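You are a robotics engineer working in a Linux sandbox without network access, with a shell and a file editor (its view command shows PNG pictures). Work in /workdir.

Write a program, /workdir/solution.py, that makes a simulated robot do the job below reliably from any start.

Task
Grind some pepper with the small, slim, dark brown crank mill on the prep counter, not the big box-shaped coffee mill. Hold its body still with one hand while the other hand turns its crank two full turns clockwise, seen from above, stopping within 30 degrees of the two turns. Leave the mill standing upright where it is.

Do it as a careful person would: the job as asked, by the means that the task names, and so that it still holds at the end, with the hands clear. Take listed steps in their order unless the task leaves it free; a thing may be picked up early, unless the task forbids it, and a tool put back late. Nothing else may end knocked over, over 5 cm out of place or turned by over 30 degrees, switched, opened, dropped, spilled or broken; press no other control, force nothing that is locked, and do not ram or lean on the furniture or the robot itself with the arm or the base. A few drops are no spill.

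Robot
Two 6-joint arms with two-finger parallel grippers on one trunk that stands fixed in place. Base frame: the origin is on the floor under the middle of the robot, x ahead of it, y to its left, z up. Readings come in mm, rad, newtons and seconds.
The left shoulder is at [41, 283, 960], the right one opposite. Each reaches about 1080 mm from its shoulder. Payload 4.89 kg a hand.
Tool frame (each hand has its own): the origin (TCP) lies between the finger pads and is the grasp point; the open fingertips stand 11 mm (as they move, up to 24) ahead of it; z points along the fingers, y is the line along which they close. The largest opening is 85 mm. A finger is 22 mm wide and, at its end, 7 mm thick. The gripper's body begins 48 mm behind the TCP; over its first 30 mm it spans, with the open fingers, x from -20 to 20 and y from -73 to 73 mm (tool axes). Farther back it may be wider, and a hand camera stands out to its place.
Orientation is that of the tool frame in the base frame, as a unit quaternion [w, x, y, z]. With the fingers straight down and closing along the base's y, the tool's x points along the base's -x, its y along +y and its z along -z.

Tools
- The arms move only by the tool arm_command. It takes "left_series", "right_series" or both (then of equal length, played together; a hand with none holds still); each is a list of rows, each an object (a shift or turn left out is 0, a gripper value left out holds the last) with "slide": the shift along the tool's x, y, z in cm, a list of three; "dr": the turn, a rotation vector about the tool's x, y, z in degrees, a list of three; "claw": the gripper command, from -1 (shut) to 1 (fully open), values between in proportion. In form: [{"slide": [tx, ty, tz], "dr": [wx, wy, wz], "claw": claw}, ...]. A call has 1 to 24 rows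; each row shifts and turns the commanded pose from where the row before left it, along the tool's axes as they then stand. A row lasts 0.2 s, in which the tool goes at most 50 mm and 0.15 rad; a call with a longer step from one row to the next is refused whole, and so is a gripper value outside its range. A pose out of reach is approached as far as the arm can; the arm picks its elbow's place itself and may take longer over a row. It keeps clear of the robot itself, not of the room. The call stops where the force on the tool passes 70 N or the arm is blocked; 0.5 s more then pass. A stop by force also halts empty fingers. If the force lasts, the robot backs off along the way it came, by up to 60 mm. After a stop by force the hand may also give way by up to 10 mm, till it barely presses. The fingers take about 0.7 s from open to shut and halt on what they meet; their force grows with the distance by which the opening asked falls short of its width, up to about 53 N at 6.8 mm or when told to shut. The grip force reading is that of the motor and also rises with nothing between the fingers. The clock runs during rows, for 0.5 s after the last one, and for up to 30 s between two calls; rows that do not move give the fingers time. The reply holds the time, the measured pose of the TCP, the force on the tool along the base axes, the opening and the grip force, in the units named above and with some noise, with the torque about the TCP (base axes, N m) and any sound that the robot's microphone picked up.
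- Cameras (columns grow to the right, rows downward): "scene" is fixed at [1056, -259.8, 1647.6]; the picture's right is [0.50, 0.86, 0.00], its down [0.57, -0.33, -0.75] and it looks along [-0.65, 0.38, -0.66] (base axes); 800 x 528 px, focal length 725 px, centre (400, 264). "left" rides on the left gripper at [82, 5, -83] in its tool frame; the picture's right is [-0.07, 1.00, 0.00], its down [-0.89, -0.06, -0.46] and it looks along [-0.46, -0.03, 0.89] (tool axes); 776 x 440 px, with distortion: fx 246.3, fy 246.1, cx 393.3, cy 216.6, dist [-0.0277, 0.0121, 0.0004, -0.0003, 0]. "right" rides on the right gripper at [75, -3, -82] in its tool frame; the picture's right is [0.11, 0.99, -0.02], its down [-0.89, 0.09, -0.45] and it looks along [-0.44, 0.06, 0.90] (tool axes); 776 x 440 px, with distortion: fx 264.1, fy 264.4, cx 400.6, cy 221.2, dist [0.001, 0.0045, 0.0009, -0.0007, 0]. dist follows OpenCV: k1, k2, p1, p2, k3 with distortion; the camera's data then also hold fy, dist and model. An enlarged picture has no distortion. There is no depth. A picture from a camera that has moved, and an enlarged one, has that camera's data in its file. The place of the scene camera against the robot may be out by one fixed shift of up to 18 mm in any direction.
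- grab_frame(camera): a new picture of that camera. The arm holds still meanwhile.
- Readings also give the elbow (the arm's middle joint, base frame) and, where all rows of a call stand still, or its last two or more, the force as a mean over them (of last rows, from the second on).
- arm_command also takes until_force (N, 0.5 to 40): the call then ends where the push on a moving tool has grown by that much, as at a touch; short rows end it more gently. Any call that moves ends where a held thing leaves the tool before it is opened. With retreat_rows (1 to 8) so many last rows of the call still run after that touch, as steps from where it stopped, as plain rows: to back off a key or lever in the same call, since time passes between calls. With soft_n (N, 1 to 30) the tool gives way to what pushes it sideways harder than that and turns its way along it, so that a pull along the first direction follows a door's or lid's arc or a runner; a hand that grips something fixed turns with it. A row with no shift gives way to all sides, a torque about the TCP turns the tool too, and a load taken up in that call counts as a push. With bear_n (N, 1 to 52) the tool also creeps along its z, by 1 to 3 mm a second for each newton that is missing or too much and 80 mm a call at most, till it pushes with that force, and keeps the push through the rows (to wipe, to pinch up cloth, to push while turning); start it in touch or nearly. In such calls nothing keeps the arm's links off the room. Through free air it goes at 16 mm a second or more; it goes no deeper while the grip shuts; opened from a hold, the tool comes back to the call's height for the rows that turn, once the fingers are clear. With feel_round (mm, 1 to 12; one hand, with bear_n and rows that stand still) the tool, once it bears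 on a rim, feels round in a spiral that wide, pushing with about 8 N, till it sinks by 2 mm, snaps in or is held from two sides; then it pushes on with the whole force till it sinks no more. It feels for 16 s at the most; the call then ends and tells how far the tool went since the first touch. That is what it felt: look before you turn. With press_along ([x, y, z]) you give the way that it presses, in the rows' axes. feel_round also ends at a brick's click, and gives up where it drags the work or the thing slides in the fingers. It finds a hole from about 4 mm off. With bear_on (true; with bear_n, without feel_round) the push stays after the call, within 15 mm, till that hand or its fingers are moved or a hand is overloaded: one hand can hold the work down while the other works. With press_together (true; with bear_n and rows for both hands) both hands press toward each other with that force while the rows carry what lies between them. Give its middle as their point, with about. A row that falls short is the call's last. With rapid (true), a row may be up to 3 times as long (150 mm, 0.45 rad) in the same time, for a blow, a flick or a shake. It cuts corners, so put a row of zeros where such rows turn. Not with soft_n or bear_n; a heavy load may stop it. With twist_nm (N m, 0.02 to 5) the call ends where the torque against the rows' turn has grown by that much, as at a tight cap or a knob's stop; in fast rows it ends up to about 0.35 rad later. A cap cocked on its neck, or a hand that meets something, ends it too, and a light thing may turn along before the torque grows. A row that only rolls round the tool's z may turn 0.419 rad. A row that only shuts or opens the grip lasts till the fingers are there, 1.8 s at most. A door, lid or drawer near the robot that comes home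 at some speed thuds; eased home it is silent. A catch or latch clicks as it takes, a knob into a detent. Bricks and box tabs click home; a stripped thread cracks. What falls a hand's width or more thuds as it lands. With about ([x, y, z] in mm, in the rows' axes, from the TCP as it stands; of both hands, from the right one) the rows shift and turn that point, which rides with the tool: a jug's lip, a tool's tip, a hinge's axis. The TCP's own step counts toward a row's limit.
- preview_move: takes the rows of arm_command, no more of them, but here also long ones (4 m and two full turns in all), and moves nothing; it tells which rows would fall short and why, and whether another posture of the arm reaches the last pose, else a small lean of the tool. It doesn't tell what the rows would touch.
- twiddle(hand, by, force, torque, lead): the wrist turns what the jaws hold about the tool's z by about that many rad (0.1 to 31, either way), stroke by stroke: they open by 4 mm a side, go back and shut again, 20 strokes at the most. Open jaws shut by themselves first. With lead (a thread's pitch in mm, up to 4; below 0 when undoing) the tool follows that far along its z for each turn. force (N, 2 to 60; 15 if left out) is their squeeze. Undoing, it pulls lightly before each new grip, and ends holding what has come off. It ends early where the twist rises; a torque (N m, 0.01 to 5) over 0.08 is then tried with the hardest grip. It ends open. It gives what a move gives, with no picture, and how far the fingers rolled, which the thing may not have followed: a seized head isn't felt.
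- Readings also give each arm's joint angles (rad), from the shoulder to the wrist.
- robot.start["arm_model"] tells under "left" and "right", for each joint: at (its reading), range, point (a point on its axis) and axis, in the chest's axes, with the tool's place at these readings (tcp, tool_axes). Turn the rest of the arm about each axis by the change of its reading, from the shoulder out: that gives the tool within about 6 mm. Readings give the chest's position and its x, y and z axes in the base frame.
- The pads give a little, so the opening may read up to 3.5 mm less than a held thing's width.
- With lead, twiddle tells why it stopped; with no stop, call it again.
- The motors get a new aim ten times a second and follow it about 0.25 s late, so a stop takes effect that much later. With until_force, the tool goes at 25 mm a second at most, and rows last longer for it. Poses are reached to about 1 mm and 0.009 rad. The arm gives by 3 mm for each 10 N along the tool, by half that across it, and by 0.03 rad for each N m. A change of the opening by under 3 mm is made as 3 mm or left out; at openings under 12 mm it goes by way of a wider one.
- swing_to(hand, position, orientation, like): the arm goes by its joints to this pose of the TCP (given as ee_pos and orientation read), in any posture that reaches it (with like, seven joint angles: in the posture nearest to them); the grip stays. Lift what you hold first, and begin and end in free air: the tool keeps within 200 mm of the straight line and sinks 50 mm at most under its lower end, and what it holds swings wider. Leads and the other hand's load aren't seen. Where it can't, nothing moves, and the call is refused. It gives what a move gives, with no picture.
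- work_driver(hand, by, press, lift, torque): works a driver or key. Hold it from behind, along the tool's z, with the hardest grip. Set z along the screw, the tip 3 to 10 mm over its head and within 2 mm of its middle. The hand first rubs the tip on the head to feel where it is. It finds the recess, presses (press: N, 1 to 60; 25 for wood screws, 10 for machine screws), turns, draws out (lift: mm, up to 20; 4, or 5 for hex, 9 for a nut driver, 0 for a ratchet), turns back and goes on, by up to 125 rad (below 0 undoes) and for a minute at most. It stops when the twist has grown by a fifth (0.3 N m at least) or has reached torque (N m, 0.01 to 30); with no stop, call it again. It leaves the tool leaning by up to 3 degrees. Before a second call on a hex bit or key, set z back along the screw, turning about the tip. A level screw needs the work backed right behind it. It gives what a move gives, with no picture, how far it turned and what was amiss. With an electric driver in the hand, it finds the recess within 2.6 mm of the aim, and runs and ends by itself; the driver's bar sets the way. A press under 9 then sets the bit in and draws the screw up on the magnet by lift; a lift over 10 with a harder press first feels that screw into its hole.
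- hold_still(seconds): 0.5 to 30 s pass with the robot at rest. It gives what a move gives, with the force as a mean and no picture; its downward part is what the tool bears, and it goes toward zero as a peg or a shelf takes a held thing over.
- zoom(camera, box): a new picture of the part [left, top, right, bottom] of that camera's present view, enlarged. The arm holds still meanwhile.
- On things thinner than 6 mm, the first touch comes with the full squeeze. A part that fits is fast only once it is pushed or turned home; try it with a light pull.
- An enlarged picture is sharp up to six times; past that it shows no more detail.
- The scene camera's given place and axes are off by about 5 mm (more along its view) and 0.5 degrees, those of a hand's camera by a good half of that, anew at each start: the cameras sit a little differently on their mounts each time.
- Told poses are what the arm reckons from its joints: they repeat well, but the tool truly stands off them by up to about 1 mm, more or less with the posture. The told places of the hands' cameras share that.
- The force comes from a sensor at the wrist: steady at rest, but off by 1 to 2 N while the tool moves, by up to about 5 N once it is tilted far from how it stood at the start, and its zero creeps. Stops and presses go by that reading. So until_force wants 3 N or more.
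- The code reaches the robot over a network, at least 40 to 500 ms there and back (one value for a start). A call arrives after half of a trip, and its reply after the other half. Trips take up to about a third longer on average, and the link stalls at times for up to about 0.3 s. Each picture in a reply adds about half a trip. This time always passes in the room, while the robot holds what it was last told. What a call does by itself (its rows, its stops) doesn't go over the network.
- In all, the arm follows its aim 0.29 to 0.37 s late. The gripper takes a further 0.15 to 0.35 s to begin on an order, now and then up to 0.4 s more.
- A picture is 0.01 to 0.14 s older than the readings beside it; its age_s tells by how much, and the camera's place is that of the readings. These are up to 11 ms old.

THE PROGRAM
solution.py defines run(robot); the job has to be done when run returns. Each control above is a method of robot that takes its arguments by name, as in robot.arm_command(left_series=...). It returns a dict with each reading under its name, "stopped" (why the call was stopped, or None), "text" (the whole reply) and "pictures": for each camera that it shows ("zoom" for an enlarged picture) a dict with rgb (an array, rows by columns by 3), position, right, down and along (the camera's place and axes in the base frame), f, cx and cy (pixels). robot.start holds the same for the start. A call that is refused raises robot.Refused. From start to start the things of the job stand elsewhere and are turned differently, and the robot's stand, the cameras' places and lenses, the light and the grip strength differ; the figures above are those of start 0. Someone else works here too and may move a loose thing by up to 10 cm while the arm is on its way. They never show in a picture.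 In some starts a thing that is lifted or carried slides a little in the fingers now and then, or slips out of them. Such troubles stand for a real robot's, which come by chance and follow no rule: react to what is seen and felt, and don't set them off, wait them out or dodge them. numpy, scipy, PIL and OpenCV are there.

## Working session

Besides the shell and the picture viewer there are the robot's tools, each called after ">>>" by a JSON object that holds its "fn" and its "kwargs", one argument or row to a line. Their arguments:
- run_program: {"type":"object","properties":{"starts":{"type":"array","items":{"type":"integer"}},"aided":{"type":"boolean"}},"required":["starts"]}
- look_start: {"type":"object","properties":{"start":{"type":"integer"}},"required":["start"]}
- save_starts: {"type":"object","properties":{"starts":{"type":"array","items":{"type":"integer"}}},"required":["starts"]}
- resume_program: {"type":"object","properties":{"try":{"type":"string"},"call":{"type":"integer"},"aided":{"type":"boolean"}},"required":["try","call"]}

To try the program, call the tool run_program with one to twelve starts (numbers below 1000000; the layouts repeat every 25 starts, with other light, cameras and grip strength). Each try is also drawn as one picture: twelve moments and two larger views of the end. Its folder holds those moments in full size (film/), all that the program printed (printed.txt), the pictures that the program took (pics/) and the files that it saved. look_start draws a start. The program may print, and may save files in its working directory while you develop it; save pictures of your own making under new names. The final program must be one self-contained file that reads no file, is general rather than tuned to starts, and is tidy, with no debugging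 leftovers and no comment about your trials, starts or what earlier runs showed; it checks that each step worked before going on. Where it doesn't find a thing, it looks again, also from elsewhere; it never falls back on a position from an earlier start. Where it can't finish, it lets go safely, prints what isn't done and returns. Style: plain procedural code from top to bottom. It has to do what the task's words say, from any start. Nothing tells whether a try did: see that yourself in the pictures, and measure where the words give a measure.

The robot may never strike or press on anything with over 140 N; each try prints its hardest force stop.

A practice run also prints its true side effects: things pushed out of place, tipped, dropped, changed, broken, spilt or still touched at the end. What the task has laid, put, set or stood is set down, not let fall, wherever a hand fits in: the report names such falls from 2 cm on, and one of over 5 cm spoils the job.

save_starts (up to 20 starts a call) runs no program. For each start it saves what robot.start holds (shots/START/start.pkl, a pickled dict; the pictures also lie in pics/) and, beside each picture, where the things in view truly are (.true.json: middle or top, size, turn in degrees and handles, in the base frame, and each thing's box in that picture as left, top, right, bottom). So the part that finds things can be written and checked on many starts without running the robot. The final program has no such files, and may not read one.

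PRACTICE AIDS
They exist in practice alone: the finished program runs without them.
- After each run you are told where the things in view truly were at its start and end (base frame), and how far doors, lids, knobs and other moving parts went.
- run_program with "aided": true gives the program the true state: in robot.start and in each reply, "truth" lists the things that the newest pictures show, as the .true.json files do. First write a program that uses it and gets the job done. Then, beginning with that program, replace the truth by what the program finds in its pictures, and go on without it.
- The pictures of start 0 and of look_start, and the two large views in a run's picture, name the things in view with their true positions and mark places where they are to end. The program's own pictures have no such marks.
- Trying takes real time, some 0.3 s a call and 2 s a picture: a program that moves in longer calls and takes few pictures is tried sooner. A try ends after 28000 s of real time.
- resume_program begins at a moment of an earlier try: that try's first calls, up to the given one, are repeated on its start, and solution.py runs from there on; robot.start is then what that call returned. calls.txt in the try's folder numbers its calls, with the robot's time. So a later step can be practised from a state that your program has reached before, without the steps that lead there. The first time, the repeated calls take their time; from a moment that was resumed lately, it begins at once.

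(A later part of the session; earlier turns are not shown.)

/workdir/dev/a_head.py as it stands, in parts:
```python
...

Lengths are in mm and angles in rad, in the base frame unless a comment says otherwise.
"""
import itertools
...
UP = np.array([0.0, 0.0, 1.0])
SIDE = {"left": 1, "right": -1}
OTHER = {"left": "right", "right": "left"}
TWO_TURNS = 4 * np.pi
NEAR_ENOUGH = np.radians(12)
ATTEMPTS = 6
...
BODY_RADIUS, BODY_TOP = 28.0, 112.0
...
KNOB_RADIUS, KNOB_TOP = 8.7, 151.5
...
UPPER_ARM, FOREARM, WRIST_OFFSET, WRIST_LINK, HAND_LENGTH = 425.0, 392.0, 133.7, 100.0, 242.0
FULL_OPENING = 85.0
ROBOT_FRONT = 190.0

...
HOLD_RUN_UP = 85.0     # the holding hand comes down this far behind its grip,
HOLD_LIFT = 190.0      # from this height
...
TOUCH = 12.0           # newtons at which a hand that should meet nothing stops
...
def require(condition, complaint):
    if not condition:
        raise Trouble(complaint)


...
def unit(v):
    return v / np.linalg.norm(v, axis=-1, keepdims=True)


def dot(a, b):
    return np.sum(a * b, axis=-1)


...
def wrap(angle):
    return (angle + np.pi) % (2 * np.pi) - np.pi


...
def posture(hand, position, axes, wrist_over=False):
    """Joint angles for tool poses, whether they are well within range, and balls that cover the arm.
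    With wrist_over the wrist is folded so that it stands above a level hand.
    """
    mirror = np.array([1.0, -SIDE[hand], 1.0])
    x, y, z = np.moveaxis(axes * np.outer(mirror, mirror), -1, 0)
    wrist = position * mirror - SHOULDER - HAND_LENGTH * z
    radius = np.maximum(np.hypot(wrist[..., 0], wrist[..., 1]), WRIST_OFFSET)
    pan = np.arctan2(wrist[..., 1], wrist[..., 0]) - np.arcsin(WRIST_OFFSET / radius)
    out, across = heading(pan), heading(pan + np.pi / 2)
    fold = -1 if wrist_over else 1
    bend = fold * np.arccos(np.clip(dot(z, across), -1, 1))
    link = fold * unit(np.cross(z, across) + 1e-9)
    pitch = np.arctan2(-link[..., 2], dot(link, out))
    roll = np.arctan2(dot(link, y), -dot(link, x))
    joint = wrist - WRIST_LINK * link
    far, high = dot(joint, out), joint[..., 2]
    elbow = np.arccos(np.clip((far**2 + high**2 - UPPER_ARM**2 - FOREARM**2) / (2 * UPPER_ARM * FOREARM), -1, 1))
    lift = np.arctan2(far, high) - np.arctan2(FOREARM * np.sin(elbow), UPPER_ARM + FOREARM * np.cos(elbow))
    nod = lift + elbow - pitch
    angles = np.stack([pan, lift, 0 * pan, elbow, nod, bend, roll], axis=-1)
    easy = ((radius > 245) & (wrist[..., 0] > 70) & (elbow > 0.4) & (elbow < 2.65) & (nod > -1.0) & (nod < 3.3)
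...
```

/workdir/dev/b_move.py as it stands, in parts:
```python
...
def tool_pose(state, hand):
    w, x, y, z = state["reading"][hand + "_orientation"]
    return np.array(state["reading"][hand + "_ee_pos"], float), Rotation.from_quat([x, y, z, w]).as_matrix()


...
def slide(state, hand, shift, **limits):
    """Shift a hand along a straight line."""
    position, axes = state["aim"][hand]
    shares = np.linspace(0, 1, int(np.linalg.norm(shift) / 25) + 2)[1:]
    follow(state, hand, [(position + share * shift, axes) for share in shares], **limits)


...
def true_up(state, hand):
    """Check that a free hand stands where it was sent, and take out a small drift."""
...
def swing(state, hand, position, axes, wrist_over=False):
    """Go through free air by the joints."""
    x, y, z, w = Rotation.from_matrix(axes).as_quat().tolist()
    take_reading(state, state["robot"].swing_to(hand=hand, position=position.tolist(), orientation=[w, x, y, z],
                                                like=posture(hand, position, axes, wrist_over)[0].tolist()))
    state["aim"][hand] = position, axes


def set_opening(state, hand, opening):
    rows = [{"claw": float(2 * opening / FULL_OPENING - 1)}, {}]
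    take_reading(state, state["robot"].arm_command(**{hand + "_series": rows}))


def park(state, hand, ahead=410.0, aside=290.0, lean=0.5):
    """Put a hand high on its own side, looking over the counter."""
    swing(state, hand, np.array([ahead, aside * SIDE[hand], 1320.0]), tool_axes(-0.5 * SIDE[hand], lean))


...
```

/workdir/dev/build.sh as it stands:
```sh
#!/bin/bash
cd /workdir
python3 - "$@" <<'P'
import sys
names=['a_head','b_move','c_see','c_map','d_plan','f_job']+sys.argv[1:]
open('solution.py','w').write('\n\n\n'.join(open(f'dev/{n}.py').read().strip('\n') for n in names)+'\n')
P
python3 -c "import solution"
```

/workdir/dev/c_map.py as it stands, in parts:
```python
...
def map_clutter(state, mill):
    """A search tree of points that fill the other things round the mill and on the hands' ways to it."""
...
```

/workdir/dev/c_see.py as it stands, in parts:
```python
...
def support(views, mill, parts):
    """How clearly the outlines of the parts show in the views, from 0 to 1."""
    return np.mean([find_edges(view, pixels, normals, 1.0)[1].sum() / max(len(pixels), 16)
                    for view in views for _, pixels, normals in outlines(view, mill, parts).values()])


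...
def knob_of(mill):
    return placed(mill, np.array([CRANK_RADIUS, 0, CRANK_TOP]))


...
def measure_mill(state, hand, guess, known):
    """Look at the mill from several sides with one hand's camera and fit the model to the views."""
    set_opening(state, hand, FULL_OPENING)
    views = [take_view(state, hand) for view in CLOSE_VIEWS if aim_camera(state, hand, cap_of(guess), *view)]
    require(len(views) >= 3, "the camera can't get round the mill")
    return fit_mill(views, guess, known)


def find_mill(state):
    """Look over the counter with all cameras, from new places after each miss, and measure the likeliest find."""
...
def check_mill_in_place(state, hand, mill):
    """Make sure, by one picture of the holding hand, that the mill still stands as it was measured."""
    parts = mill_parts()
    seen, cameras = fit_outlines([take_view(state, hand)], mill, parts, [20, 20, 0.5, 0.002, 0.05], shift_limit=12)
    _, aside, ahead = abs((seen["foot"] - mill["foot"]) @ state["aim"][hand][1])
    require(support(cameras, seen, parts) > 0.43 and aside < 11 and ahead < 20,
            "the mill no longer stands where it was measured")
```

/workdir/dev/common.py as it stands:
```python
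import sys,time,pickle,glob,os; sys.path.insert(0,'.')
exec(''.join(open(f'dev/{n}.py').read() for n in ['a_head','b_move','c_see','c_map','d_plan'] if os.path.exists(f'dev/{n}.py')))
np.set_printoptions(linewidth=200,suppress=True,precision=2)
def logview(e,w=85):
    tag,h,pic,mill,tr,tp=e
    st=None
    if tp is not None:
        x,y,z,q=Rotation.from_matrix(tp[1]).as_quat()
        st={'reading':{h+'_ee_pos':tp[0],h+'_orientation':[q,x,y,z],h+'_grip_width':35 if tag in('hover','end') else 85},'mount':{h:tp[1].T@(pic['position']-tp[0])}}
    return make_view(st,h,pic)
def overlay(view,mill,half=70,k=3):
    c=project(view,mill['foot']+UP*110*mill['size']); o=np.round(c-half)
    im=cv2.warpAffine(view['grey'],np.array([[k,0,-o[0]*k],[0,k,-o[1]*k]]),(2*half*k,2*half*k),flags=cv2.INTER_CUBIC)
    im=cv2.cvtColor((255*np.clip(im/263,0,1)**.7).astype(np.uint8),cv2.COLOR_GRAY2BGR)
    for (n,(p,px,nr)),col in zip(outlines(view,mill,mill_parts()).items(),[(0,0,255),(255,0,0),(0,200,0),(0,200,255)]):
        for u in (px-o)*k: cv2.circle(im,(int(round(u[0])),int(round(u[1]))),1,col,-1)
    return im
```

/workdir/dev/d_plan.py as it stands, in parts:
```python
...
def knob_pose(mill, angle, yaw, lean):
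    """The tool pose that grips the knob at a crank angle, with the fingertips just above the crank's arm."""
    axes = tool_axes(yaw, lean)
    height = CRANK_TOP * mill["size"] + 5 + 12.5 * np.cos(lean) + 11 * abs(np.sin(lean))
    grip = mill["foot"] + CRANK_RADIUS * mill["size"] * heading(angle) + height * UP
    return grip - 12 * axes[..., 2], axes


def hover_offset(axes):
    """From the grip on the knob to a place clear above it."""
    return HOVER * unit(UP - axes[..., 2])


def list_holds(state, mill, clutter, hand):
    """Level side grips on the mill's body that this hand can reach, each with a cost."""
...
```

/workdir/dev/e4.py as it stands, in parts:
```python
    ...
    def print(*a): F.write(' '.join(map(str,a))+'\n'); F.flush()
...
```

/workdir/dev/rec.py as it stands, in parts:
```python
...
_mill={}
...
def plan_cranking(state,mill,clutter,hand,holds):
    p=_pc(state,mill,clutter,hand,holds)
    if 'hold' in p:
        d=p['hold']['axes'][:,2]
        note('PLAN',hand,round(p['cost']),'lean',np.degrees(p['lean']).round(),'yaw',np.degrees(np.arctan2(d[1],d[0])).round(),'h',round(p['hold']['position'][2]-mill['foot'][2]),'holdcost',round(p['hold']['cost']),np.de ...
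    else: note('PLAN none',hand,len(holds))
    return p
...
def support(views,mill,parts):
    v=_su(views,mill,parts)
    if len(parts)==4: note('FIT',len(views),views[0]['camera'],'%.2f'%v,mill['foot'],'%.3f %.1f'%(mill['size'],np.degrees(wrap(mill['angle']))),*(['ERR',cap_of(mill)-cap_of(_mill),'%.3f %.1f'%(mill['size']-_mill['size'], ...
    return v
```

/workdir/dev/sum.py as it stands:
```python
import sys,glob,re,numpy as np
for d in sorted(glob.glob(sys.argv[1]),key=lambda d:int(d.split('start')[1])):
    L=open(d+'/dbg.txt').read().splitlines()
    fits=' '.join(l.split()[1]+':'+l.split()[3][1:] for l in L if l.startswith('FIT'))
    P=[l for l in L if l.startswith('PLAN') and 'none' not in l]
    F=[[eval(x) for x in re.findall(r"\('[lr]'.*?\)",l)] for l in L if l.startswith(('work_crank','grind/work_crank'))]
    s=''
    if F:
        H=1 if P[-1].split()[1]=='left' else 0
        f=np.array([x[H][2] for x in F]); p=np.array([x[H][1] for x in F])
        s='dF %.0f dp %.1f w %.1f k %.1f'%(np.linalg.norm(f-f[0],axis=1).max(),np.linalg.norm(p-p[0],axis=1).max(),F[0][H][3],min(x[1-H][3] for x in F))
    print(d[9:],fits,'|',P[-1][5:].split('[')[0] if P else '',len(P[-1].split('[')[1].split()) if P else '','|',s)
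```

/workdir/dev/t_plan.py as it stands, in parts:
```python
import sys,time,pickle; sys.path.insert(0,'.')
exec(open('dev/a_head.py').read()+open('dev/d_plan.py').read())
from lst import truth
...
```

```bash
cd /workdir && python3 - <<'E'
s=open('dev/c_see.py').read()
s=s.replace('''    require(support(cameras, seen, parts) > 0.43 and aside < 11 and ahead < 20,
            "the mill no longer stands where it was measured")
''','''    clarity = support(cameras, seen, {name: parts[name] for name in ("knob", "cap", "body")})
    require(clarity > 0.42 and aside < 11 and ahead < 20, "the mill is not seen where it was measured")
''')
open('dev/c_see.py','w').write(s)
s=open('dev/rec.py').read().replace("if len(parts)==4","if len(parts)>=3"); open('dev/rec.py','w').write(s)
E
cat > dev/t_reach.py <<'E'
exec(open('dev/common.py').read())
state={'mount':{h:np.array([82,0,-84.]) for h in SIDE},'tried':[],'remaining':TWO_TURNS}
cl=KDTree(np.zeros((0,3)))
for z in map(float,sys.argv[1:]):
    print('z',z)
    for x in (270,320,360,450,700,850,920,970,1020):
        row=[]
        for y in (0,120,240,360):
            m={'foot':np.array([x,y,z]),'size':z/900,'angle':1.}
            p=min((plan_cranking(state,m,cl,h,list_holds(state,m,cl,OTHER[h])) for h in SIDE),key=lambda p:p['cost'])
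            row.append('%3.0f %s l%3.0f n%2d'%(p['cost'],p['hand'][0],np.degrees(p['lean']),len(p['strokes'])) if 'hold' in p else '   none       ')
        print(x,' | '.join(row),flush=True)
E
(python3 dev/t_reach.py 825 > /tmp/a.txt &  python3 dev/t_reach.py 975 > /tmp/b.txt; wait); paste /tmp/a.txt /tmp/b.txt
```

```text
z 825.0	z 975.0
270    none        |   5 l l  0 n 4 |  10 l l-15 n 4 |  26 l l-30 n 8	270    none        |   9 l l  0 n 5 |  10 l l-15 n 4 |  24 l l-30 n 8
320    none        |   5 l l  0 n 4 |   5 l l  0 n 3 |  11 l l-15 n 4	320    none        |   8 l l  0 n 5 |   8 l l  0 n 5 |  10 l l-15 n 4
360    none        |   5 l l  0 n 3 |   5 l l  0 n 3 |   5 l l  0 n 4	360    none        |   8 l l  0 n 5 |   8 l l  0 n 5 |   9 l l  0 n 5
450   5 l l  0 n 3 |   5 l l  0 n 3 |   5 l l  0 n 3 |   5 l l  0 n 4	450   8 l l  0 n 5 |   8 l l  0 n 5 |   8 l l  0 n 5 |   9 l l  0 n 5
700   5 l l  0 n 4 |   5 l l  0 n 4 |   5 l l  0 n 4 |   5 l l  0 n 4	700  24 l l 15 n 8 |  11 l l 15 n 4 |   9 l l  0 n 5 |   8 l l  0 n 5
850  31 l l 30 n10 |  18 l l 15 n 8 |  13 l l 15 n 4 |    none       	850  44 l l 60 n11 |  38 l l 45 n12 |  42 l l 30 n 7 |    none       
920  40 l l 45 n13 |  34 l l 30 n10 |    none        |    none       	920  55 l l 60 n18 |  60 l l 45 n11 |    none        |    none       
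970  51 r l 60 n16 |  96 l l 60 n24 |    none        |    none       	970    none        |    none        |    none        |    none       
1020    none        |    none        |    none        |    none       	1020    none        |    none        |    none        |    none       
```

```bash
cd /workdir && python3 - <<'E'
s=open('dev/a_head.py').read()
s=s.replace('''    fold = -1 if wrist_over else 1
    bend = fold * np.arccos(np.clip(dot(z, across), -1, 1))
    link = fold * unit(np.cross(z, across) + 1e-9)
''','''    link = unit(np.cross(z, across) + 1e-9)
    fold = np.where(wrist_over & (link[..., 2] > 0), -1, 1)
    link = link * fold[..., None]
    bend = fold * np.arccos(np.clip(dot(z, across), -1, 1))
''')
open('dev/a_head.py','w').write(s)
E
sed -i 's/for x in (270.*/for x in (270,320,360,400,440):/; s/for y in (0,120,240,360)/for y in (0,30,60,90)/' dev/t_reach.py
(python3 dev/t_reach.py 825 > /tmp/a.txt &  python3 dev/t_reach.py 975 > /tmp/b.txt; wait); paste /tmp/a.txt /tmp/b.txt
```

```text
z 825.0	z 975.0
270  11 l l  0 n 4 |  11 r l  0 n 4 |  11 r l  0 n 4 |  10 r l  0 n 5	270  14 r l  0 n 4 |  13 r l  0 n 5 |  12 r l  0 n 4 |  11 r l  0 n 5
320  11 l l  0 n 4 |  11 l l  0 n 4 |  11 r l  0 n 4 |   5 l l  0 n 4	320  14 l l  0 n 5 |  15 l l  0 n 5 |  13 r l  0 n 4 |   8 l l  0 n 5
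360  11 l l  0 n 4 |  13 r l  0 n 5 |  13 r l  0 n 5 |   5 l l  0 n 4	360  14 l l  0 n 5 |  15 r l  0 n 6 |  14 r l  0 n 4 |   8 l l  0 n 5
400  13 r l  0 n 4 |  11 r l  0 n 4 |   5 l l  0 n 4 |   5 l l  0 n 3	400  15 r l  0 n 4 |  14 r l  0 n 4 |   8 l l  0 n 5 |   8 l l  0 n 5
440   6 r l  0 n 4 |   5 l l  0 n 4 |   5 l l  0 n 3 |   5 l l  0 n 3	440   9 r l  0 n 5 |   8 l l  0 n 5 |   8 l l  0 n 5 |   8 l l  0 n 5
```

```bash
cd /workdir && cat > dev/fault.py <<'E'
_n={}
def _case(x): return abs(_mill['foot'][0]-x)<4
def _count(k): _n[k]=_n.get(k,0)+1; return _n[k]
_lh=list_holds
def list_holds(state,mill,clutter,hand):
    H=_lh(state,mill,clutter,hand)
    if _case(394): H=[h for h in H if posture(hand,h['position'],h['axes'],True)[0][5]>0]
    return H
_sm=search_mill
def search_mill(v,r):
    f=_sm(v,r)
    if _case(582):
        k=_count('s')
        if k<3: f=f+[[0,-200,0],[150,130,0]][k-1]
    return f
_fm=fit_mill
def fit_mill(v,g,known):
    m=_fm(v,g,known); k=_count('f')
    if _case(484) and k==1: m['foot']=m['foot']+[0,24,0]
    if _case(442) and k==2: m['angle']+=.9
    if _case(573) and k==2: m['angle']+=.33
    return m
_or=orbit
def orbit(state,hand,c,a):
    if _case(573) and a<0 and _count('o')==3: set_opening(state,hand,60); slide(state,hand,50*UP)
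    _or(state,hand,c,a)
E
dev/build.sh rec fault
```

```text
(no output)
```

>>> {"fn": "run_program", "kwargs": {
  "starts": [52,54,57,58,61],
  "aided": true
}}

```text
start 52: the program ran to its end; ended at 234 s after 123 calls; force stops 0; side effects: none; picture: runs/011_start52/film.png
truly, at the start (base frame, mm): crank pepper mill middle [394.0, 115.0, 915.0], turned 170.0 degrees; crank pepper mill crank middle [375.0, 118.0, 981.0], turned to -0.0 degrees (shut 0.0, open 360.0); crank pepper mill drawer middle [395.0, 121.0, 875.0], slid to 0.0 (shut 0.0, open 38.0); spice jar cap middle [651.0, 330.0, 956.0], turned -72.0 degrees; lentil jar lid middle [708.0, 90.0, 963.0], turned -48.0 degrees; spice jar middle [651.0, 330.0, 912.0], turned -72.0 degrees; banana piece middle [627.0, -31.0, 875.0], turned -101.0 degrees; banana piece middle [650.0, 8.0, 875.0], turned -121.0 degrees; berry tray middle [656.0, -22.0, 875.0], turned -121.0 degrees; bowl middle [696.0, 428.0, 888.0], turned -90.0 degrees
truly, at the end (base frame, mm): crank pepper mill middle [395.0, 115.0, 915.0], turned 171.0 degrees; crank pepper mill crank middle [375.0, 117.0, 981.0], turned to 717.5 degrees (shut 0.0, open 360.0); crank pepper mill drawer middle [395.0, 120.0, 875.0], slid to 0.0 (shut 0.0, open 38.0); spice jar cap middle [651.0, 330.0, 956.0], turned -72.0 degrees; rice jar lid middle [703.0, 239.0, 963.0], turned -106.0 degrees; spice jar middle [651.0, 330.0, 912.0], turned -72.0 degrees; lentil jar lid middle [708.0, 90.0, 963.0], turned -48.0 degrees; rice jar middle [703.0, 239.0, 915.0], turned -106.0 degrees; lentil jar middle [708.0, 90.0, 915.0], turned -48.0 degrees; banana piece middle [650.0, 8.0, 875.0], turned -121.0 degrees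; banana piece middle [627.0, -31.0, 875.0], turned -101.0 degrees; berry tray middle [656.0, -22.0, 875.0], turned -121.0 degrees; mango piece middle [685.0, -13.0, 877.0], turned -81.0 degrees; bowl middle [696.0, 428.0, 888.0], turned -90.0 degrees; mango piece middle [662.0, -52.0, 877.0], turned -61.0 degrees; spice jar cap middle [795.0, 351.0, 956.0], turned -71.0 degrees
truly, parts that move: crank pepper mill crank turns from 0 (shut) to 360 (open) degrees: -0 at the start, -0 to 717.5 on the way, 717.5 at the end; crank pepper mill drawer slides from 0 (shut) to 38 (open) mm: 0 at the start, 0 to 0 on the way, 0 at the end; probe thermometer button slides from 0 (shut) to 3 (open) mm: -0 at the start, -0 to -0 on the way, -0 at the end; kitchen timer minute button slides from 0 (shut) to 3 (open) mm: -0 at the start, -0 to -0 on the way, -0 at the end; kitchen timer second button slides from 0 (shut) to 3 (open) mm: -0 at the start, -0 to -0 on the way, -0 at the end; kitchen timer start button slides from 0 (shut) to 3 (open) mm: -0 at the start, -0 to -0 on the way, -0 at the end
Done: the crank went 717 of 720 degrees clockwise.

start 54: the program ran to its end; ended at 321 s after 159 calls; force stops 0; side effects: none; picture: runs/011_start54/film.png
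truly, at the start (base frame, mm): crank pepper mill middle [573.0, 15.0, 991.0], turned 1.0 degrees; crank pepper mill crank middle [594.0, 15.0, 1062.0], turned to -0.0 degrees (shut 0.0, open 360.0); kitchen timer second button middle [396.0, -191.0, 956.0], slid to -0.0 (shut 0.0, open 3.0); kitchen timer minute button middle [411.0, -167.0, 956.0], slid to -0.0 (shut 0.0, open 3.0); kitchen timer start button middle [382.0, -215.0, 956.0], slid to -0.0 (shut 0.0, open 3.0); kitchen timer middle [411.0, -199.0, 943.0], turned -121.0 degrees; spoon middle [555.0, -229.0, 938.0], turned -127.0 degrees; sponge middle [617.0, -320.0, 950.0]; crank pepper mill drawer middle [573.0, 9.0, 947.0], slid to 0.0 (shut 0.0, open 42.0); banana piece middle [641.0, -81.0, 947.0], turned -96.0 degrees; lentil jar lid middle [741.0, 53.0, 1043.0], turned -138.0 degrees; mango piece middle [682.0, -101.0, 948.0], turned -56.0 degrees; berry tray middle [672.0, -69.0, 946.0], turned -116.0 degrees; banana piece middle [663.0, -37.0, 947.0], turned -116.0 degrees; lentil jar middle [741.0, 53.0, 991.0], turned -138.0 degrees; mango piece middle [703.0, -57.0, 948.0], turned -76.0 degrees
truly, at the end (base frame, mm): crank pepper mill middle [573.0, 15.0, 991.0], turned 1.0 degrees; crank pepper mill crank middle [593.0, 22.0, 1062.0], turned to 700.7 degrees (shut 0.0, open 360.0); crank pepper mill drawer middle [574.0, 9.0, 947.0], slid to 0.0 (shut 0.0, open 42.0); kitchen timer minute button middle [411.0, -167.0, 956.0], slid to -0.0 (shut 0.0, open 3.0); banana piece middle [641.0, -81.0, 947.0], turned -96.0 degrees; lentil jar lid middle [741.0, 53.0, 1043.0], turned -138.0 degrees; banana piece middle [663.0, -37.0, 947.0], turned -116.0 degrees; kitchen timer second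 button middle [396.0, -191.0, 956.0], slid to -0.0 (shut 0.0, open 3.0); kitchen timer middle [411.0, -199.0, 943.0], turned -121.0 degrees; berry tray middle [672.0, -69.0, 946.0], turned -116.0 degrees; mango piece middle [682.0, -101.0, 948.0], turned -56.0 degrees; kitchen timer start button middle [382.0, -215.0, 956.0], slid to -0.0 (shut 0.0, open 3.0); mango piece middle [703.0, -57.0, 948.0], turned -76.0 degrees; lentil jar middle [741.0, 53.0, 991.0], turned -138.0 degrees; spoon middle [555.0, -229.0, 938.0], turned -127.0 degrees; probe thermometer middle [742.0, -162.0, 942.0], turned -129.0 degrees
truly, parts that move: crank pepper mill crank turns from 0 (shut) to 360 (open) degrees: -0 at the start, -0.3 to 700.7 on the way, 700.7 at the end; kitchen timer second button slides from 0 (shut) to 3 (open) mm: -0 at the start, -0 to -0 on the way, -0 at the end; kitchen timer minute button slides from 0 (shut) to 3 (open) mm: -0 at the start, -0 to -0 on the way, -0 at the end; kitchen timer start button slides from 0 (shut) to 3 (open) mm: -0 at the start, -0 to -0 on the way, -0 at the end; crank pepper mill drawer slides from 0 (shut) to 42 (open) mm: 0 at the start, 0 to 0 on the way, 0 at the end; probe thermometer button slides from 0 (shut) to 3 (open) mm: -0 at the start, -0 to -0 on the way, -0 at the end
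Cranking broken off: stopped in row 3 (left hand): the force on the tool changed by as much as was asked; the commanded pose now lies on the row's line, as far along as the tool got
Cranking broken off: the left hand has no grip on the knob
Done: the crank went 719 of 720 degrees clockwise.

start 57: the program ran to its end; ended at 206 s after 133 calls; force stops 0; side effects: none; picture: runs/011_start57/film.png
truly, at the start (base frame, mm): crank pepper mill middle [442.0, -134.0, 936.0], turned -137.0 degrees; crank pepper mill crank middle [428.0, -147.0, 1003.0], turned to -0.0 degrees (shut 0.0, open 360.0); crank pepper mill drawer middle [438.0, -130.0, 895.0], slid to 0.0 (shut 0.0, open 39.0); kitchen timer minute button middle [690.0, -173.0, 903.0], slid to -0.0 (shut 0.0, open 3.0); banana piece middle [704.0, 47.0, 895.0], turned -66.0 degrees; kitchen timer second button middle [703.0, -196.0, 903.0], slid to -0.0 (shut 0.0, open 3.0); lentil jar lid middle [696.0, 191.0, 984.0], turned -86.0 degrees; banana piece middle [701.0, 92.0, 895.0], turned -86.0 degrees; kitchen timer middle [716.0, -188.0, 891.0], turned -61.0 degrees; kitchen timer start button middle [715.0, -219.0, 903.0], slid to -0.0 (shut 0.0, open 3.0); berry tray middle [723.0, 71.0, 894.0], turned -86.0 degrees
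truly, at the end (base frame, mm): crank pepper mill middle [442.0, -134.0, 936.0], turned -137.0 degrees; crank pepper mill crank middle [444.0, -153.0, 1003.0], turned to 668.1 degrees (shut 0.0, open 360.0); crank pepper mill drawer middle [438.0, -130.0, 895.0], slid to 0.0 (shut 0.0, open 39.0); kitchen timer minute button middle [690.0, -173.0, 903.0], slid to -0.0 (shut 0.0, open 3.0); banana piece middle [704.0, 47.0, 895.0], turned -66.0 degrees; kitchen timer second button middle [703.0, -196.0, 903.0], slid to -0.0 (shut 0.0, open 3.0); lentil jar lid middle [696.0, 191.0, 984.0], turned -86.0 degrees; banana piece middle [701.0, 92.0, 895.0], turned -86.0 degrees; kitchen timer middle [716.0, -188.0, 891.0], turned -61.0 degrees; kitchen timer start button middle [715.0, -219.0, 903.0], slid to -0.0 (shut 0.0, open 3.0); berry tray middle [723.0, 71.0, 894.0], turned -86.0 degrees
truly, parts that move: crank pepper mill crank turns from 0 (shut) to 360 (open) degrees: -0 at the start, -0 to 668.1 on the way, 668.1 at the end; crank pepper mill drawer slides from 0 (shut) to 39 (open) mm: 0 at the start, 0 to 0 on the way, 0 at the end; kitchen timer minute button slides from 0 (shut) to 3 (open) mm: -0 at the start, -0 to -0 on the way, -0 at the end; kitchen timer second button slides from 0 (shut) to 3 (open) mm: -0 at the start, -0 to -0 on the way, -0 at the end; kitchen timer start button slides from 0 (shut) to 3 (open) mm: -0 at the start, -0 to -0 on the way, -0 at the end
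Cranking broken off: the right hand has no grip on the knob
Done: the crank went 720 of 720 degrees clockwise.

start 58: the program ran to its end; ended at 297 s after 173 calls; force stops 0; side effects: none; picture: runs/011_start58/film.png
truly, at the start (base frame, mm): crank pepper mill middle [484.0, -133.0, 979.0], turned 155.0 degrees; crank pepper mill crank middle [465.0, -125.0, 1050.0], turned to -0.0 degrees (shut 0.0, open 360.0); lentil jar lid middle [662.0, 145.0, 1031.0], turned -95.0 degrees; banana piece middle [620.0, -3.0, 936.0], turned -84.0 degrees; banana piece middle [632.0, 45.0, 936.0], turned -104.0 degrees; crank pepper mill drawer middle [487.0, -128.0, 935.0], slid to 0.0 (shut 0.0, open 41.0); lentil jar middle [662.0, 145.0, 979.0], turned -95.0 degrees; berry tray middle [648.0, 16.0, 935.0], turned -104.0 degrees; mango piece middle [663.0, -14.0, 936.0], turned -44.0 degrees; mango piece middle [675.0, 34.0, 936.0], turned -64.0 degrees; rice jar lid middle [713.0, 244.0, 1031.0], turned -96.0 degrees; kitchen timer minute button middle [578.0, -206.0, 944.0], slid to -0.0 (shut 0.0, open 3.0); kitchen timer second button middle [583.0, -234.0, 944.0], slid to -0.0 (shut 0.0, open 3.0); rice jar middle [713.0, 244.0, 979.0], turned -96.0 degrees; kitchen timer middle [599.0, -231.0, 931.0], turned -80.0 degrees; kitchen timer start button middle [588.0, -261.0, 944.0], slid to -0.0 (shut 0.0, open 3.0)
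truly, at the end (base frame, mm): crank pepper mill middle [484.0, -133.0, 979.0], turned 156.0 degrees; crank pepper mill crank middle [465.0, -125.0, 1050.0], turned to 719.3 degrees (shut 0.0, open 360.0); crank pepper mill drawer middle [487.0, -128.0, 935.0], slid to 0.0 (shut 0.0, open 41.0); kitchen timer minute button middle [578.0, -206.0, 944.0], slid to -0.0 (shut 0.0, open 3.0); kitchen timer second button middle [583.0, -234.0, 944.0], slid to -0.0 (shut 0.0, open 3.0); kitchen timer start button middle [588.0, -261.0, 944.0], slid to -0.0 (shut 0.0, open 3.0); kitchen timer middle [599.0, -231.0, 931.0], turned -80.0 degrees; banana piece middle [620.0, -3.0, 936.0], turned -84.0 degrees; mango piece middle [663.0, -14.0, 936.0], turned -44.0 degrees; spice jar cap middle [691.0, 340.0, 1031.0], turned -96.0 degrees; banana piece middle [632.0, 45.0, 936.0], turned -104.0 degrees; berry tray middle [648.0, 16.0, 935.0], turned -104.0 degrees; lentil jar lid middle [662.0, 145.0, 1031.0], turned -95.0 degrees; rice jar lid middle [713.0, 244.0, 1031.0], turned -96.0 degrees; mango piece middle [675.0, 34.0, 936.0], turned -64.0 degrees; spoon middle [697.0, -219.0, 927.0], turned -55.0 degrees
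truly, parts that move: crank pepper mill crank turns from 0 (shut) to 360 (open) degrees: -0 at the start, -0.2 to 719.3 on the way, 719.3 at the end; crank pepper mill drawer slides from 0 (shut) to 41 (open) mm: 0 at the start, 0 to 0 on the way, 0 at the end; kitchen timer minute button slides from 0 (shut) to 3 (open) mm: -0 at the start, -0 to -0 on the way, -0 at the end; kitchen timer second button slides from 0 (shut) to 3 (open) mm: -0 at the start, -0 to -0 on the way, -0 at the end; kitchen timer start button slides from 0 (shut) to 3 (open) mm: -0 at the start, -0 to -0 on the way, -0 at the end
A step did not work: the mill is not seen where it was measured
Done: the crank went 719 of 720 degrees clockwise.

start 61: the program ran to its end; ended at 290 s after 164 calls; force stops 0; side effects: none; picture: runs/011_start61/film.png
truly, at the start (base frame, mm): crank pepper mill middle [582.0, 37.0, 994.0], turned -164.0 degrees; crank pepper mill crank middle [562.0, 31.0, 1066.0], turned to -0.0 degrees (shut 0.0, open 360.0); spice jar cap middle [709.0, 310.0, 1042.0], turned -88.0 degrees; rice jar lid middle [706.0, 199.0, 1046.0], turned -103.0 degrees; kitchen timer minute button middle [673.0, -246.0, 958.0], slid to -0.0 (shut 0.0, open 3.0); kitchen timer second button middle [691.0, -268.0, 958.0], slid to -0.0 (shut 0.0, open 3.0); spice jar middle [709.0, 310.0, 992.0], turned -88.0 degrees; rice jar middle [706.0, 199.0, 994.0], turned -103.0 degrees; kitchen timer start button middle [710.0, -289.0, 958.0], slid to -0.0 (shut 0.0, open 3.0); kitchen timer middle [704.0, -257.0, 945.0], turned -49.0 degrees; lentil jar lid middle [777.0, 112.0, 1046.0], turned -58.0 degrees; spice jar cap middle [808.0, 334.0, 1042.0], turned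 -133.0 degrees; crank pepper mill drawer middle [581.0, 43.0, 949.0], slid to 0.0 (shut 0.0, open 42.0); bowl middle [737.0, 421.0, 963.0], turned -88.0 degrees; spice jar middle [808.0, 334.0, 992.0], turned -133.0 degrees; lentil jar middle [777.0, 112.0, 994.0], turned -58.0 degrees
truly, at the end (base frame, mm): crank pepper mill middle [582.0, 37.0, 994.0], turned -164.0 degrees; crank pepper mill crank middle [562.0, 30.0, 1066.0], turned to 716.4 degrees (shut 0.0, open 360.0); rice jar lid middle [706.0, 199.0, 1046.0], turned -103.0 degrees; lentil jar lid middle [777.0, 112.0, 1046.0], turned -58.0 degrees; banana piece middle [749.0, -1.0, 949.0], turned -88.0 degrees; banana piece middle [751.0, -49.0, 949.0], turned -68.0 degrees; rice jar middle [706.0, 199.0, 994.0], turned -103.0 degrees; kitchen timer minute button middle [673.0, -246.0, 958.0], slid to -0.0 (shut 0.0, open 3.0); lentil jar middle [777.0, 112.0, 994.0], turned -58.0 degrees; berry tray middle [774.0, -24.0, 948.0], turned -88.0 degrees; mango piece middle [797.0, 0.0, 951.0], turned -48.0 degrees; mango piece middle [799.0, -47.0, 951.0], turned -28.0 degrees; kitchen timer second button middle [691.0, -268.0, 958.0], slid to -0.0 (shut 0.0, open 3.0); spice jar cap middle [709.0, 310.0, 1042.0], turned -88.0 degrees; kitchen timer middle [704.0, -257.0, 945.0], turned -49.0 degrees; kitchen timer start button middle [710.0, -289.0, 958.0], slid to -0.0 (shut 0.0, open 3.0)
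truly, parts that move: crank pepper mill crank turns from 0 (shut) to 360 (open) degrees: -0 at the start, -1 to 716.4 on the way, 716.4 at the end; kitchen timer minute button slides from 0 (shut) to 3 (open) mm: -0 at the start, -0 to -0 on the way, -0 at the end; kitchen timer second button slides from 0 (shut) to 3 (open) mm: -0 at the start, -0 to -0 on the way, -0 at the end; kitchen timer start button slides from 0 (shut) to 3 (open) mm: -0 at the start, -0 to -0 on the way, -0 at the end; crank pepper mill drawer slides from 0 (shut) to 42 (open) mm: 0 at the start, 0 to 0 on the way, 0 at the end; probe thermometer button slides from 0 (shut) to 3 (open) mm: -0 at the start, -0 to -0 on the way, -0 at the end; kitchen scale tare button slides from 0 (shut) to 2 (open) mm: -0 at the start, -0 to -0 on the way, -0 at the end
A step did not work: the close views do not show the mill where it was expected
A step did not work: the close views do not show the mill where it was expected
Done: the crank went 717 of 720 degrees clockwise.
```

```bash
cd /workdir && cat > dev/f_job.py <<'E'
# ---------------------------------------------------------------- the job

def check_grips(state, mill, holder, cranking):
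    """Make sure that one hand has the mill's body between its fingers and, when cranking, the other the knob."""
    body, knob = (state["reading"][hand + "_grip_width"] for hand in (holder, OTHER[holder]))
    require(abs(body - 2 * BODY_RADIUS * mill["size"]) < 9, "the mill is not in the holding hand")
    require(abs(knob - 2 * KNOB_RADIUS * mill["size"]) < 5 or not cranking, "the knob is not in the cranking hand")


def work_crank(state, mill, plan):
    """Take the knob, turn it through the planned strokes while counting the angle, and lift off again.

    The first grip on the knob confirms the crank's angle, and so fixes the angle at which it has to end.
    """
    hand, yaw = plan["hand"], plan["strokes"][0][0]
    loose = 2 * KNOB_RADIUS * mill["size"] + 16
    position, axes = knob_pose(mill, mill["angle"], yaw, plan["lean"])
    set_opening(state, hand, loose)
    swing(state, hand, position + hover_offset(axes), axes)
    state["lowered"].add(hand)
    try:
        slide(state, hand, -hover_offset(axes), until_force=TOUCH)
        for stroke, (first_yaw, span) in enumerate(plan["strokes"]):
            if stroke > 0:
                set_opening(state, hand, loose)
                orbit(state, hand, knob_of(mill), first_yaw - yaw)
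            true_up(state, hand)
            set_opening(state, hand, 0)
            check_grips(state, mill, OTHER[hand], cranking=True)
            mill.setdefault("end_angle", mill["angle"] - state["remaining"])
            for angle in np.diff(np.linspace(0, span, int(span / 2.2) + 2)):
                orbit(state, hand, mill["foot"], -angle)
                mill["angle"] -= angle
                state["remaining"] -= angle
                check_grips(state, mill, OTHER[hand], cranking=True)
            yaw = first_yaw - span
    finally:
        set_opening(state, hand, loose)
        slide(state, hand, hover_offset(state["aim"][hand][1]))
        state["lowered"].remove(hand)


def grind(state, mill, clutter, hold):
    """Crank the held mill till the camera confirms that the two turns are full."""
    hand = OTHER[hold["hand"]]
    try:
        mill.update(measure_mill(state, hand, mill, known=True))
        for _ in range(ATTEMPTS):
            check_grips(state, mill, hold["hand"], cranking=False)
            plan = plan_cranking(state, mill, clutter, hand, [hold])
            require(plan["cost"] < np.inf, "the crank can't be turned past the holding hand")
            try:
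                work_crank(state, mill, plan)
            except Trouble as trouble:
                print(f"Cranking broken off: {trouble}")
            mill.update(measure_mill(state, hand, mill, known=True))
            if "end_angle" in mill:
                state["remaining"] += wrap(mill["angle"] - mill["end_angle"] - state["remaining"])
            if state["remaining"] < NEAR_ENOUGH:
                break
    finally:
        park(state, hand)


def hold_and_grind(state, mill, clutter, hold):
    """Take the mill's body from the side, have the other hand grind, and let go by the same way."""
    hand, ahead = hold["hand"], hold["axes"][:, 2]
    above = hold["position"] - HOLD_RUN_UP * ahead + HOLD_LIFT * UP
    state["tried"].append(hold)
    set_opening(state, hand, FULL_OPENING)
    swing(state, hand, above, hold["axes"], wrist_over=True)
    state["lowered"].add(hand)
    try:
        for leg in 2 * [-HOLD_LIFT / 2 * UP] + 2 * [HOLD_RUN_UP / 2 * ahead]:
            check_mill_in_place(state, hand, mill)
            slide(state, hand, leg, until_force=TOUCH)
            true_up(state, hand)
        set_opening(state, hand, 0)
        check_grips(state, mill, hand, cranking=False)
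        grind(state, mill, clutter, hold)
    finally:
        set_opening(state, hand, FULL_OPENING)
        slide(state, hand, ahead * dot(above - state["aim"][hand][0], ahead))
        slide(state, hand, above - state["aim"][hand][0])
        state["lowered"].remove(hand)
    check_mill_in_place(state, hand, mill)


def run(robot):
    state = {"robot": robot,
             "reading": robot.start,  # the newest readings
             "aim": {},               # each hand's commanded pose
             "mount": {},             # where each hand's camera sits in its tool frame
             "lowered": set(),        # hands that are down among the things
             "rejected": [],          # finds that turned out not to be the mill
             "tried": [],             # holds taken or attempted so far
             "remaining": TWO_TURNS}  # how far the crank still has to go
    for hand in SIDE:
        position, axes = state["aim"][hand] = tool_pose(state, hand)
        state["mount"][hand] = axes.T @ (robot.start["pictures"][hand]["position"] - position)
    for _ in range(ATTEMPTS):
        try:
            mill = find_mill(state)
            clutter = map_clutter(state, mill)
            plan = min((plan_cranking(state, mill, clutter, hand, list_holds(state, mill, clutter, OTHER[hand]))
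                        for hand in SIDE), key=lambda plan: plan["cost"])
            require(plan["cost"] < np.inf, "there is no room for both hands at the mill")
            hold_and_grind(state, mill, clutter, plan["hold"])
        except (Trouble, robot.Refused) as trouble:
            print(f"A step did not work: {trouble}")
        if state["remaining"] < NEAR_ENOUGH or state["lowered"]:
            break
    turned = np.degrees(TWO_TURNS - state["remaining"])
    print(f"{'Done' if abs(turned - 720) < 30 else 'Not done'}: the crank went {turned:.0f} of 720 degrees clockwise.")
    for hand in state["lowered"]:
        print(f"Not done: the {hand} hand could not be drawn clear of the mill.")
E
python3 - <<'E'
s=open('dev/b_move.py').read()
s=s.replace('''    """Go through free air by the joints."""
''','''    """Go through free air by the joints."""
    require(hand not in state["lowered"], f"the {hand} hand is not in free air")
''')
open('dev/b_move.py','w').write(s)
s=open('dev/a_head.py').read()
s=s.replace('''
Lengths are in mm''','''
The mill is found in wide views and measured by fitting its outline to close ones. Stereo pictures show
what stands round it. A side grip and crank strokes are planned that keep the hands clear of these things
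and of each other. The turned angle is counted, and checked by camera before the mill is let go.

Lengths are in mm''')
s=s.replace("FULL_OPENING = 85.0\nROBOT_FRONT = 190.0","FULL_OPENING = 85.0\nROBOT_FRONT = 190.0  # what lies behind this x is the robot's own stand")
open('dev/a_head.py','w').write(s)
s=open('dev/fault.py').read()
s=s.replace("    if _case(484) and k==1: m['foot']=m['foot']+[0,24,0]\n","    if _case(484) and k==3: m['angle']+=.9\n")
open('dev/fault.py','w').write(s)
E
dev/build.sh rec fault; python3 dev/sum.py 'runs/011_*'; rm -f runs/009_*/log.pkl runs/011_*/log.pkl
```

```text
start52 6:.67 1:.75 1:.71 1:.71 1:.68 6:.67 6:.66 1:.76 | right 9 lean 0.0 yaw -102.0 h 85 holdcost 4  4 | dF 2 dp 0.5 w 53.2 k 17.1
start54 6:.74 1:.75 1:.73 1:.67 1:.63 6:.74 6:.73 6:.64 6:.73 1:.77 | left 4 lean 0.0 yaw 30.0 h 89 holdcost 0  3 | dF 1 dp 0.3 w 57.5 k 18.3
start57 6:.76 1:.82 1:.80 1:.69 1:.69 6:.73 6:.73 6:.75 1:.85 | right 6 lean 0.0 yaw -55.0 h 85 holdcost 0  3 | dF 3 dp 0.8 w 53.0 k 0.0
start58 6:.76 1:.33 6:.76 1:.67 1:.63 1:.82 1:.67 6:.67 6:.67 1:.66 | left 8 lean 0.0 yaw 4.0 h 92 holdcost 1  4 | dF 2 dp 0.2 w 56.8 k 18.5
start61 6:.28 6:.16 6:.71 1:.68 1:.70 1:.74 1:.71 6:.64 6:.64 1:.69 | left 5 lean 0.0 yaw 41.0 h 90 holdcost 0  3 | dF 2 dp 0.3 w 58.0 k 18.4
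```

>>> {"fn": "run_program", "kwargs": {
  "starts": [54,57,58],
  "aided": true
}}

```text
start 54: the program ran to its end; ended at 318 s after 159 calls; force stops 0; side effects: none; picture: runs/012_start54/film.png
truly, at the start (base frame, mm): crank pepper mill middle [573.0, 15.0, 991.0], turned 1.0 degrees; crank pepper mill crank middle [594.0, 15.0, 1062.0], turned to -0.0 degrees (shut 0.0, open 360.0); kitchen timer second button middle [396.0, -191.0, 956.0], slid to -0.0 (shut 0.0, open 3.0); kitchen timer minute button middle [411.0, -167.0, 956.0], slid to -0.0 (shut 0.0, open 3.0); kitchen timer start button middle [382.0, -215.0, 956.0], slid to -0.0 (shut 0.0, open 3.0); kitchen timer middle [411.0, -199.0, 943.0], turned -121.0 degrees; spoon middle [555.0, -229.0, 938.0], turned -127.0 degrees; sponge middle [617.0, -320.0, 950.0]; crank pepper mill drawer middle [573.0, 9.0, 947.0], slid to 0.0 (shut 0.0, open 42.0); banana piece middle [641.0, -81.0, 947.0], turned -96.0 degrees; lentil jar lid middle [741.0, 53.0, 1043.0], turned -138.0 degrees; mango piece middle [682.0, -101.0, 948.0], turned -56.0 degrees; berry tray middle [672.0, -69.0, 946.0], turned -116.0 degrees; banana piece middle [663.0, -37.0, 947.0], turned -116.0 degrees; lentil jar middle [741.0, 53.0, 991.0], turned -138.0 degrees; mango piece middle [703.0, -57.0, 948.0], turned -76.0 degrees
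truly, at the end (base frame, mm): crank pepper mill middle [573.0, 16.0, 991.0], turned 1.0 degrees; crank pepper mill crank middle [594.0, 16.0, 1062.0], turned to 719.2 degrees (shut 0.0, open 360.0); crank pepper mill drawer middle [573.0, 9.0, 947.0], slid to 0.0 (shut 0.0, open 42.0); kitchen timer minute button middle [411.0, -167.0, 956.0], slid to -0.0 (shut 0.0, open 3.0); banana piece middle [641.0, -81.0, 947.0], turned -96.0 degrees; lentil jar lid middle [741.0, 53.0, 1043.0], turned -138.0 degrees; banana piece middle [663.0, -37.0, 947.0], turned -116.0 degrees; kitchen timer second button middle [396.0, -191.0, 956.0], slid to -0.0 (shut 0.0, open 3.0); berry tray middle [672.0, -69.0, 946.0], turned -116.0 degrees; kitchen timer middle [411.0, -199.0, 943.0], turned -121.0 degrees; mango piece middle [682.0, -101.0, 948.0], turned -56.0 degrees; kitchen timer start button middle [382.0, -215.0, 956.0], slid to -0.0 (shut 0.0, open 3.0); mango piece middle [703.0, -57.0, 948.0], turned -76.0 degrees; lentil jar middle [741.0, 53.0, 991.0], turned -138.0 degrees; spoon middle [555.0, -229.0, 938.0], turned -127.0 degrees; probe thermometer middle [742.0, -162.0, 942.0], turned -129.0 degrees
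truly, parts that move: crank pepper mill crank turns from 0 (shut) to 360 (open) degrees: -0 at the start, -0.4 to 719.2 on the way, 719.2 at the end; kitchen timer second button slides from 0 (shut) to 3 (open) mm: -0 at the start, -0 to -0 on the way, -0 at the end; kitchen timer minute button slides from 0 (shut) to 3 (open) mm: -0 at the start, -0 to -0 on the way, -0 at the end; kitchen timer start button slides from 0 (shut) to 3 (open) mm: -0 at the start, -0 to -0 on the way, -0 at the end; crank pepper mill drawer slides from 0 (shut) to 42 (open) mm: 0 at the start, 0 to 0 on the way, 0 at the end; probe thermometer button slides from 0 (shut) to 3 (open) mm: -0 at the start, -0 to -0 on the way, -0 at the end
Cranking broken off: stopped in row 3 (left hand): the force on the tool changed by as much as was asked; the commanded pose now lies on the row's line, as far along as the tool got
Cranking broken off: the knob is not in the cranking hand
Done: the crank went 720 of 720 degrees clockwise.

start 57: the program ran to its end; ended at 211 s after 134 calls; force stops 0; side effects: none; picture: runs/012_start57/film.png
truly, at the start (base frame, mm): crank pepper mill middle [442.0, -134.0, 936.0], turned -137.0 degrees; crank pepper mill crank middle [428.0, -147.0, 1003.0], turned to -0.0 degrees (shut 0.0, open 360.0); crank pepper mill drawer middle [438.0, -130.0, 895.0], slid to 0.0 (shut 0.0, open 39.0); kitchen timer minute button middle [690.0, -173.0, 903.0], slid to -0.0 (shut 0.0, open 3.0); banana piece middle [704.0, 47.0, 895.0], turned -66.0 degrees; kitchen timer second button middle [703.0, -196.0, 903.0], slid to -0.0 (shut 0.0, open 3.0); lentil jar lid middle [696.0, 191.0, 984.0], turned -86.0 degrees; banana piece middle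 [701.0, 92.0, 895.0], turned -86.0 degrees; kitchen timer middle [716.0, -188.0, 891.0], turned -61.0 degrees; kitchen timer start button middle [715.0, -219.0, 903.0], slid to -0.0 (shut 0.0, open 3.0); berry tray middle [723.0, 71.0, 894.0], turned -86.0 degrees
truly, at the end (base frame, mm): crank pepper mill middle [442.0, -134.0, 936.0], turned -137.0 degrees; crank pepper mill crank middle [428.0, -147.0, 1003.0], turned to 719.7 degrees (shut 0.0, open 360.0); crank pepper mill drawer middle [438.0, -130.0, 895.0], slid to 0.0 (shut 0.0, open 39.0); kitchen timer minute button middle [690.0, -173.0, 903.0], slid to -0.0 (shut 0.0, open 3.0); banana piece middle [704.0, 47.0, 895.0], turned -66.0 degrees; kitchen timer second button middle [703.0, -196.0, 903.0], slid to -0.0 (shut 0.0, open 3.0); lentil jar lid middle [696.0, 191.0, 984.0], turned -86.0 degrees; banana piece middle [701.0, 92.0, 895.0], turned -86.0 degrees; kitchen timer middle [716.0, -188.0, 891.0], turned -61.0 degrees; kitchen timer start button middle [715.0, -219.0, 903.0], slid to -0.0 (shut 0.0, open 3.0); berry tray middle [723.0, 71.0, 894.0], turned -86.0 degrees
truly, parts that move: crank pepper mill crank turns from 0 (shut) to 360 (open) degrees: -0 at the start, -0 to 719.7 on the way, 719.7 at the end; crank pepper mill drawer slides from 0 (shut) to 39 (open) mm: 0 at the start, 0 to 0 on the way, 0 at the end; kitchen timer minute button slides from 0 (shut) to 3 (open) mm: -0 at the start, -0 to -0 on the way, -0 at the end; kitchen timer second button slides from 0 (shut) to 3 (open) mm: -0 at the start, -0 to -0 on the way, -0 at the end; kitchen timer start button slides from 0 (shut) to 3 (open) mm: -0 at the start, -0 to -0 on the way, -0 at the end
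Cranking broken off: the knob is not in the cranking hand
Done: the crank went 720 of 720 degrees clockwise.

start 58: the program ran to its end; ended at 244 s after 136 calls; force stops 0; side effects: none; picture: runs/012_start58/film.png
truly, at the start (base frame, mm): crank pepper mill middle [484.0, -133.0, 979.0], turned 155.0 degrees; crank pepper mill crank middle [465.0, -125.0, 1050.0], turned to -0.0 degrees (shut 0.0, open 360.0); lentil jar lid middle [662.0, 145.0, 1031.0], turned -95.0 degrees; banana piece middle [620.0, -3.0, 936.0], turned -84.0 degrees; banana piece middle [632.0, 45.0, 936.0], turned -104.0 degrees; crank pepper mill drawer middle [487.0, -128.0, 935.0], slid to 0.0 (shut 0.0, open 41.0); lentil jar middle [662.0, 145.0, 979.0], turned -95.0 degrees; berry tray middle [648.0, 16.0, 935.0], turned -104.0 degrees; mango piece middle [663.0, -14.0, 936.0], turned -44.0 degrees; mango piece middle [675.0, 34.0, 936.0], turned -64.0 degrees; rice jar lid middle [713.0, 244.0, 1031.0], turned -96.0 degrees; kitchen timer minute button middle [578.0, -206.0, 944.0], slid to -0.0 (shut 0.0, open 3.0); kitchen timer second button middle [583.0, -234.0, 944.0], slid to -0.0 (shut 0.0, open 3.0); rice jar middle [713.0, 244.0, 979.0], turned -96.0 degrees; kitchen timer middle [599.0, -231.0, 931.0], turned -80.0 degrees; kitchen timer start button middle [588.0, -261.0, 944.0], slid to -0.0 (shut 0.0, open 3.0)
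truly, at the end (base frame, mm): crank pepper mill middle [485.0, -133.0, 979.0], turned 155.0 degrees; crank pepper mill crank middle [466.0, -125.0, 1050.0], turned to 719.6 degrees (shut 0.0, open 360.0); crank pepper mill drawer middle [487.0, -128.0, 935.0], slid to 0.0 (shut 0.0, open 41.0); kitchen timer minute button middle [578.0, -206.0, 944.0], slid to -0.0 (shut 0.0, open 3.0); kitchen timer second button middle [583.0, -234.0, 944.0], slid to -0.0 (shut 0.0, open 3.0); banana piece middle [620.0, -3.0, 936.0], turned -84.0 degrees; kitchen timer start button middle [588.0, -261.0, 944.0], slid to -0.0 (shut 0.0, open 3.0); kitchen timer middle [599.0, -231.0, 931.0], turned -80.0 degrees; banana piece middle [632.0, 45.0, 936.0], turned -104.0 degrees; mango piece middle [663.0, -14.0, 936.0], turned -44.0 degrees; berry tray middle [648.0, 16.0, 935.0], turned -104.0 degrees; lentil jar lid middle [662.0, 145.0, 1031.0], turned -95.0 degrees; mango piece middle [675.0, 34.0, 936.0], turned -64.0 degrees; lentil jar middle [662.0, 145.0, 979.0], turned -95.0 degrees
truly, parts that move: crank pepper mill crank turns from 0 (shut) to 360 (open) degrees: -0 at the start, -0 to 719.6 on the way, 719.6 at the end; crank pepper mill drawer slides from 0 (shut) to 41 (open) mm: 0 at the start, 0 to 0 on the way, 0 at the end; kitchen timer minute button slides from 0 (shut) to 3 (open) mm: -0 at the start, -0 to -0 on the way, -0 at the end; kitchen timer second button slides from 0 (shut) to 3 (open) mm: -0 at the start, -0 to -0 on the way, -0 at the end; kitchen timer start button slides from 0 (shut) to 3 (open) mm: -0 at the start, -0 to -0 on the way, -0 at the end
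Cranking broken off: the knob is not in the cranking hand
Done: the crank went 719 of 720 degrees clockwise.
```

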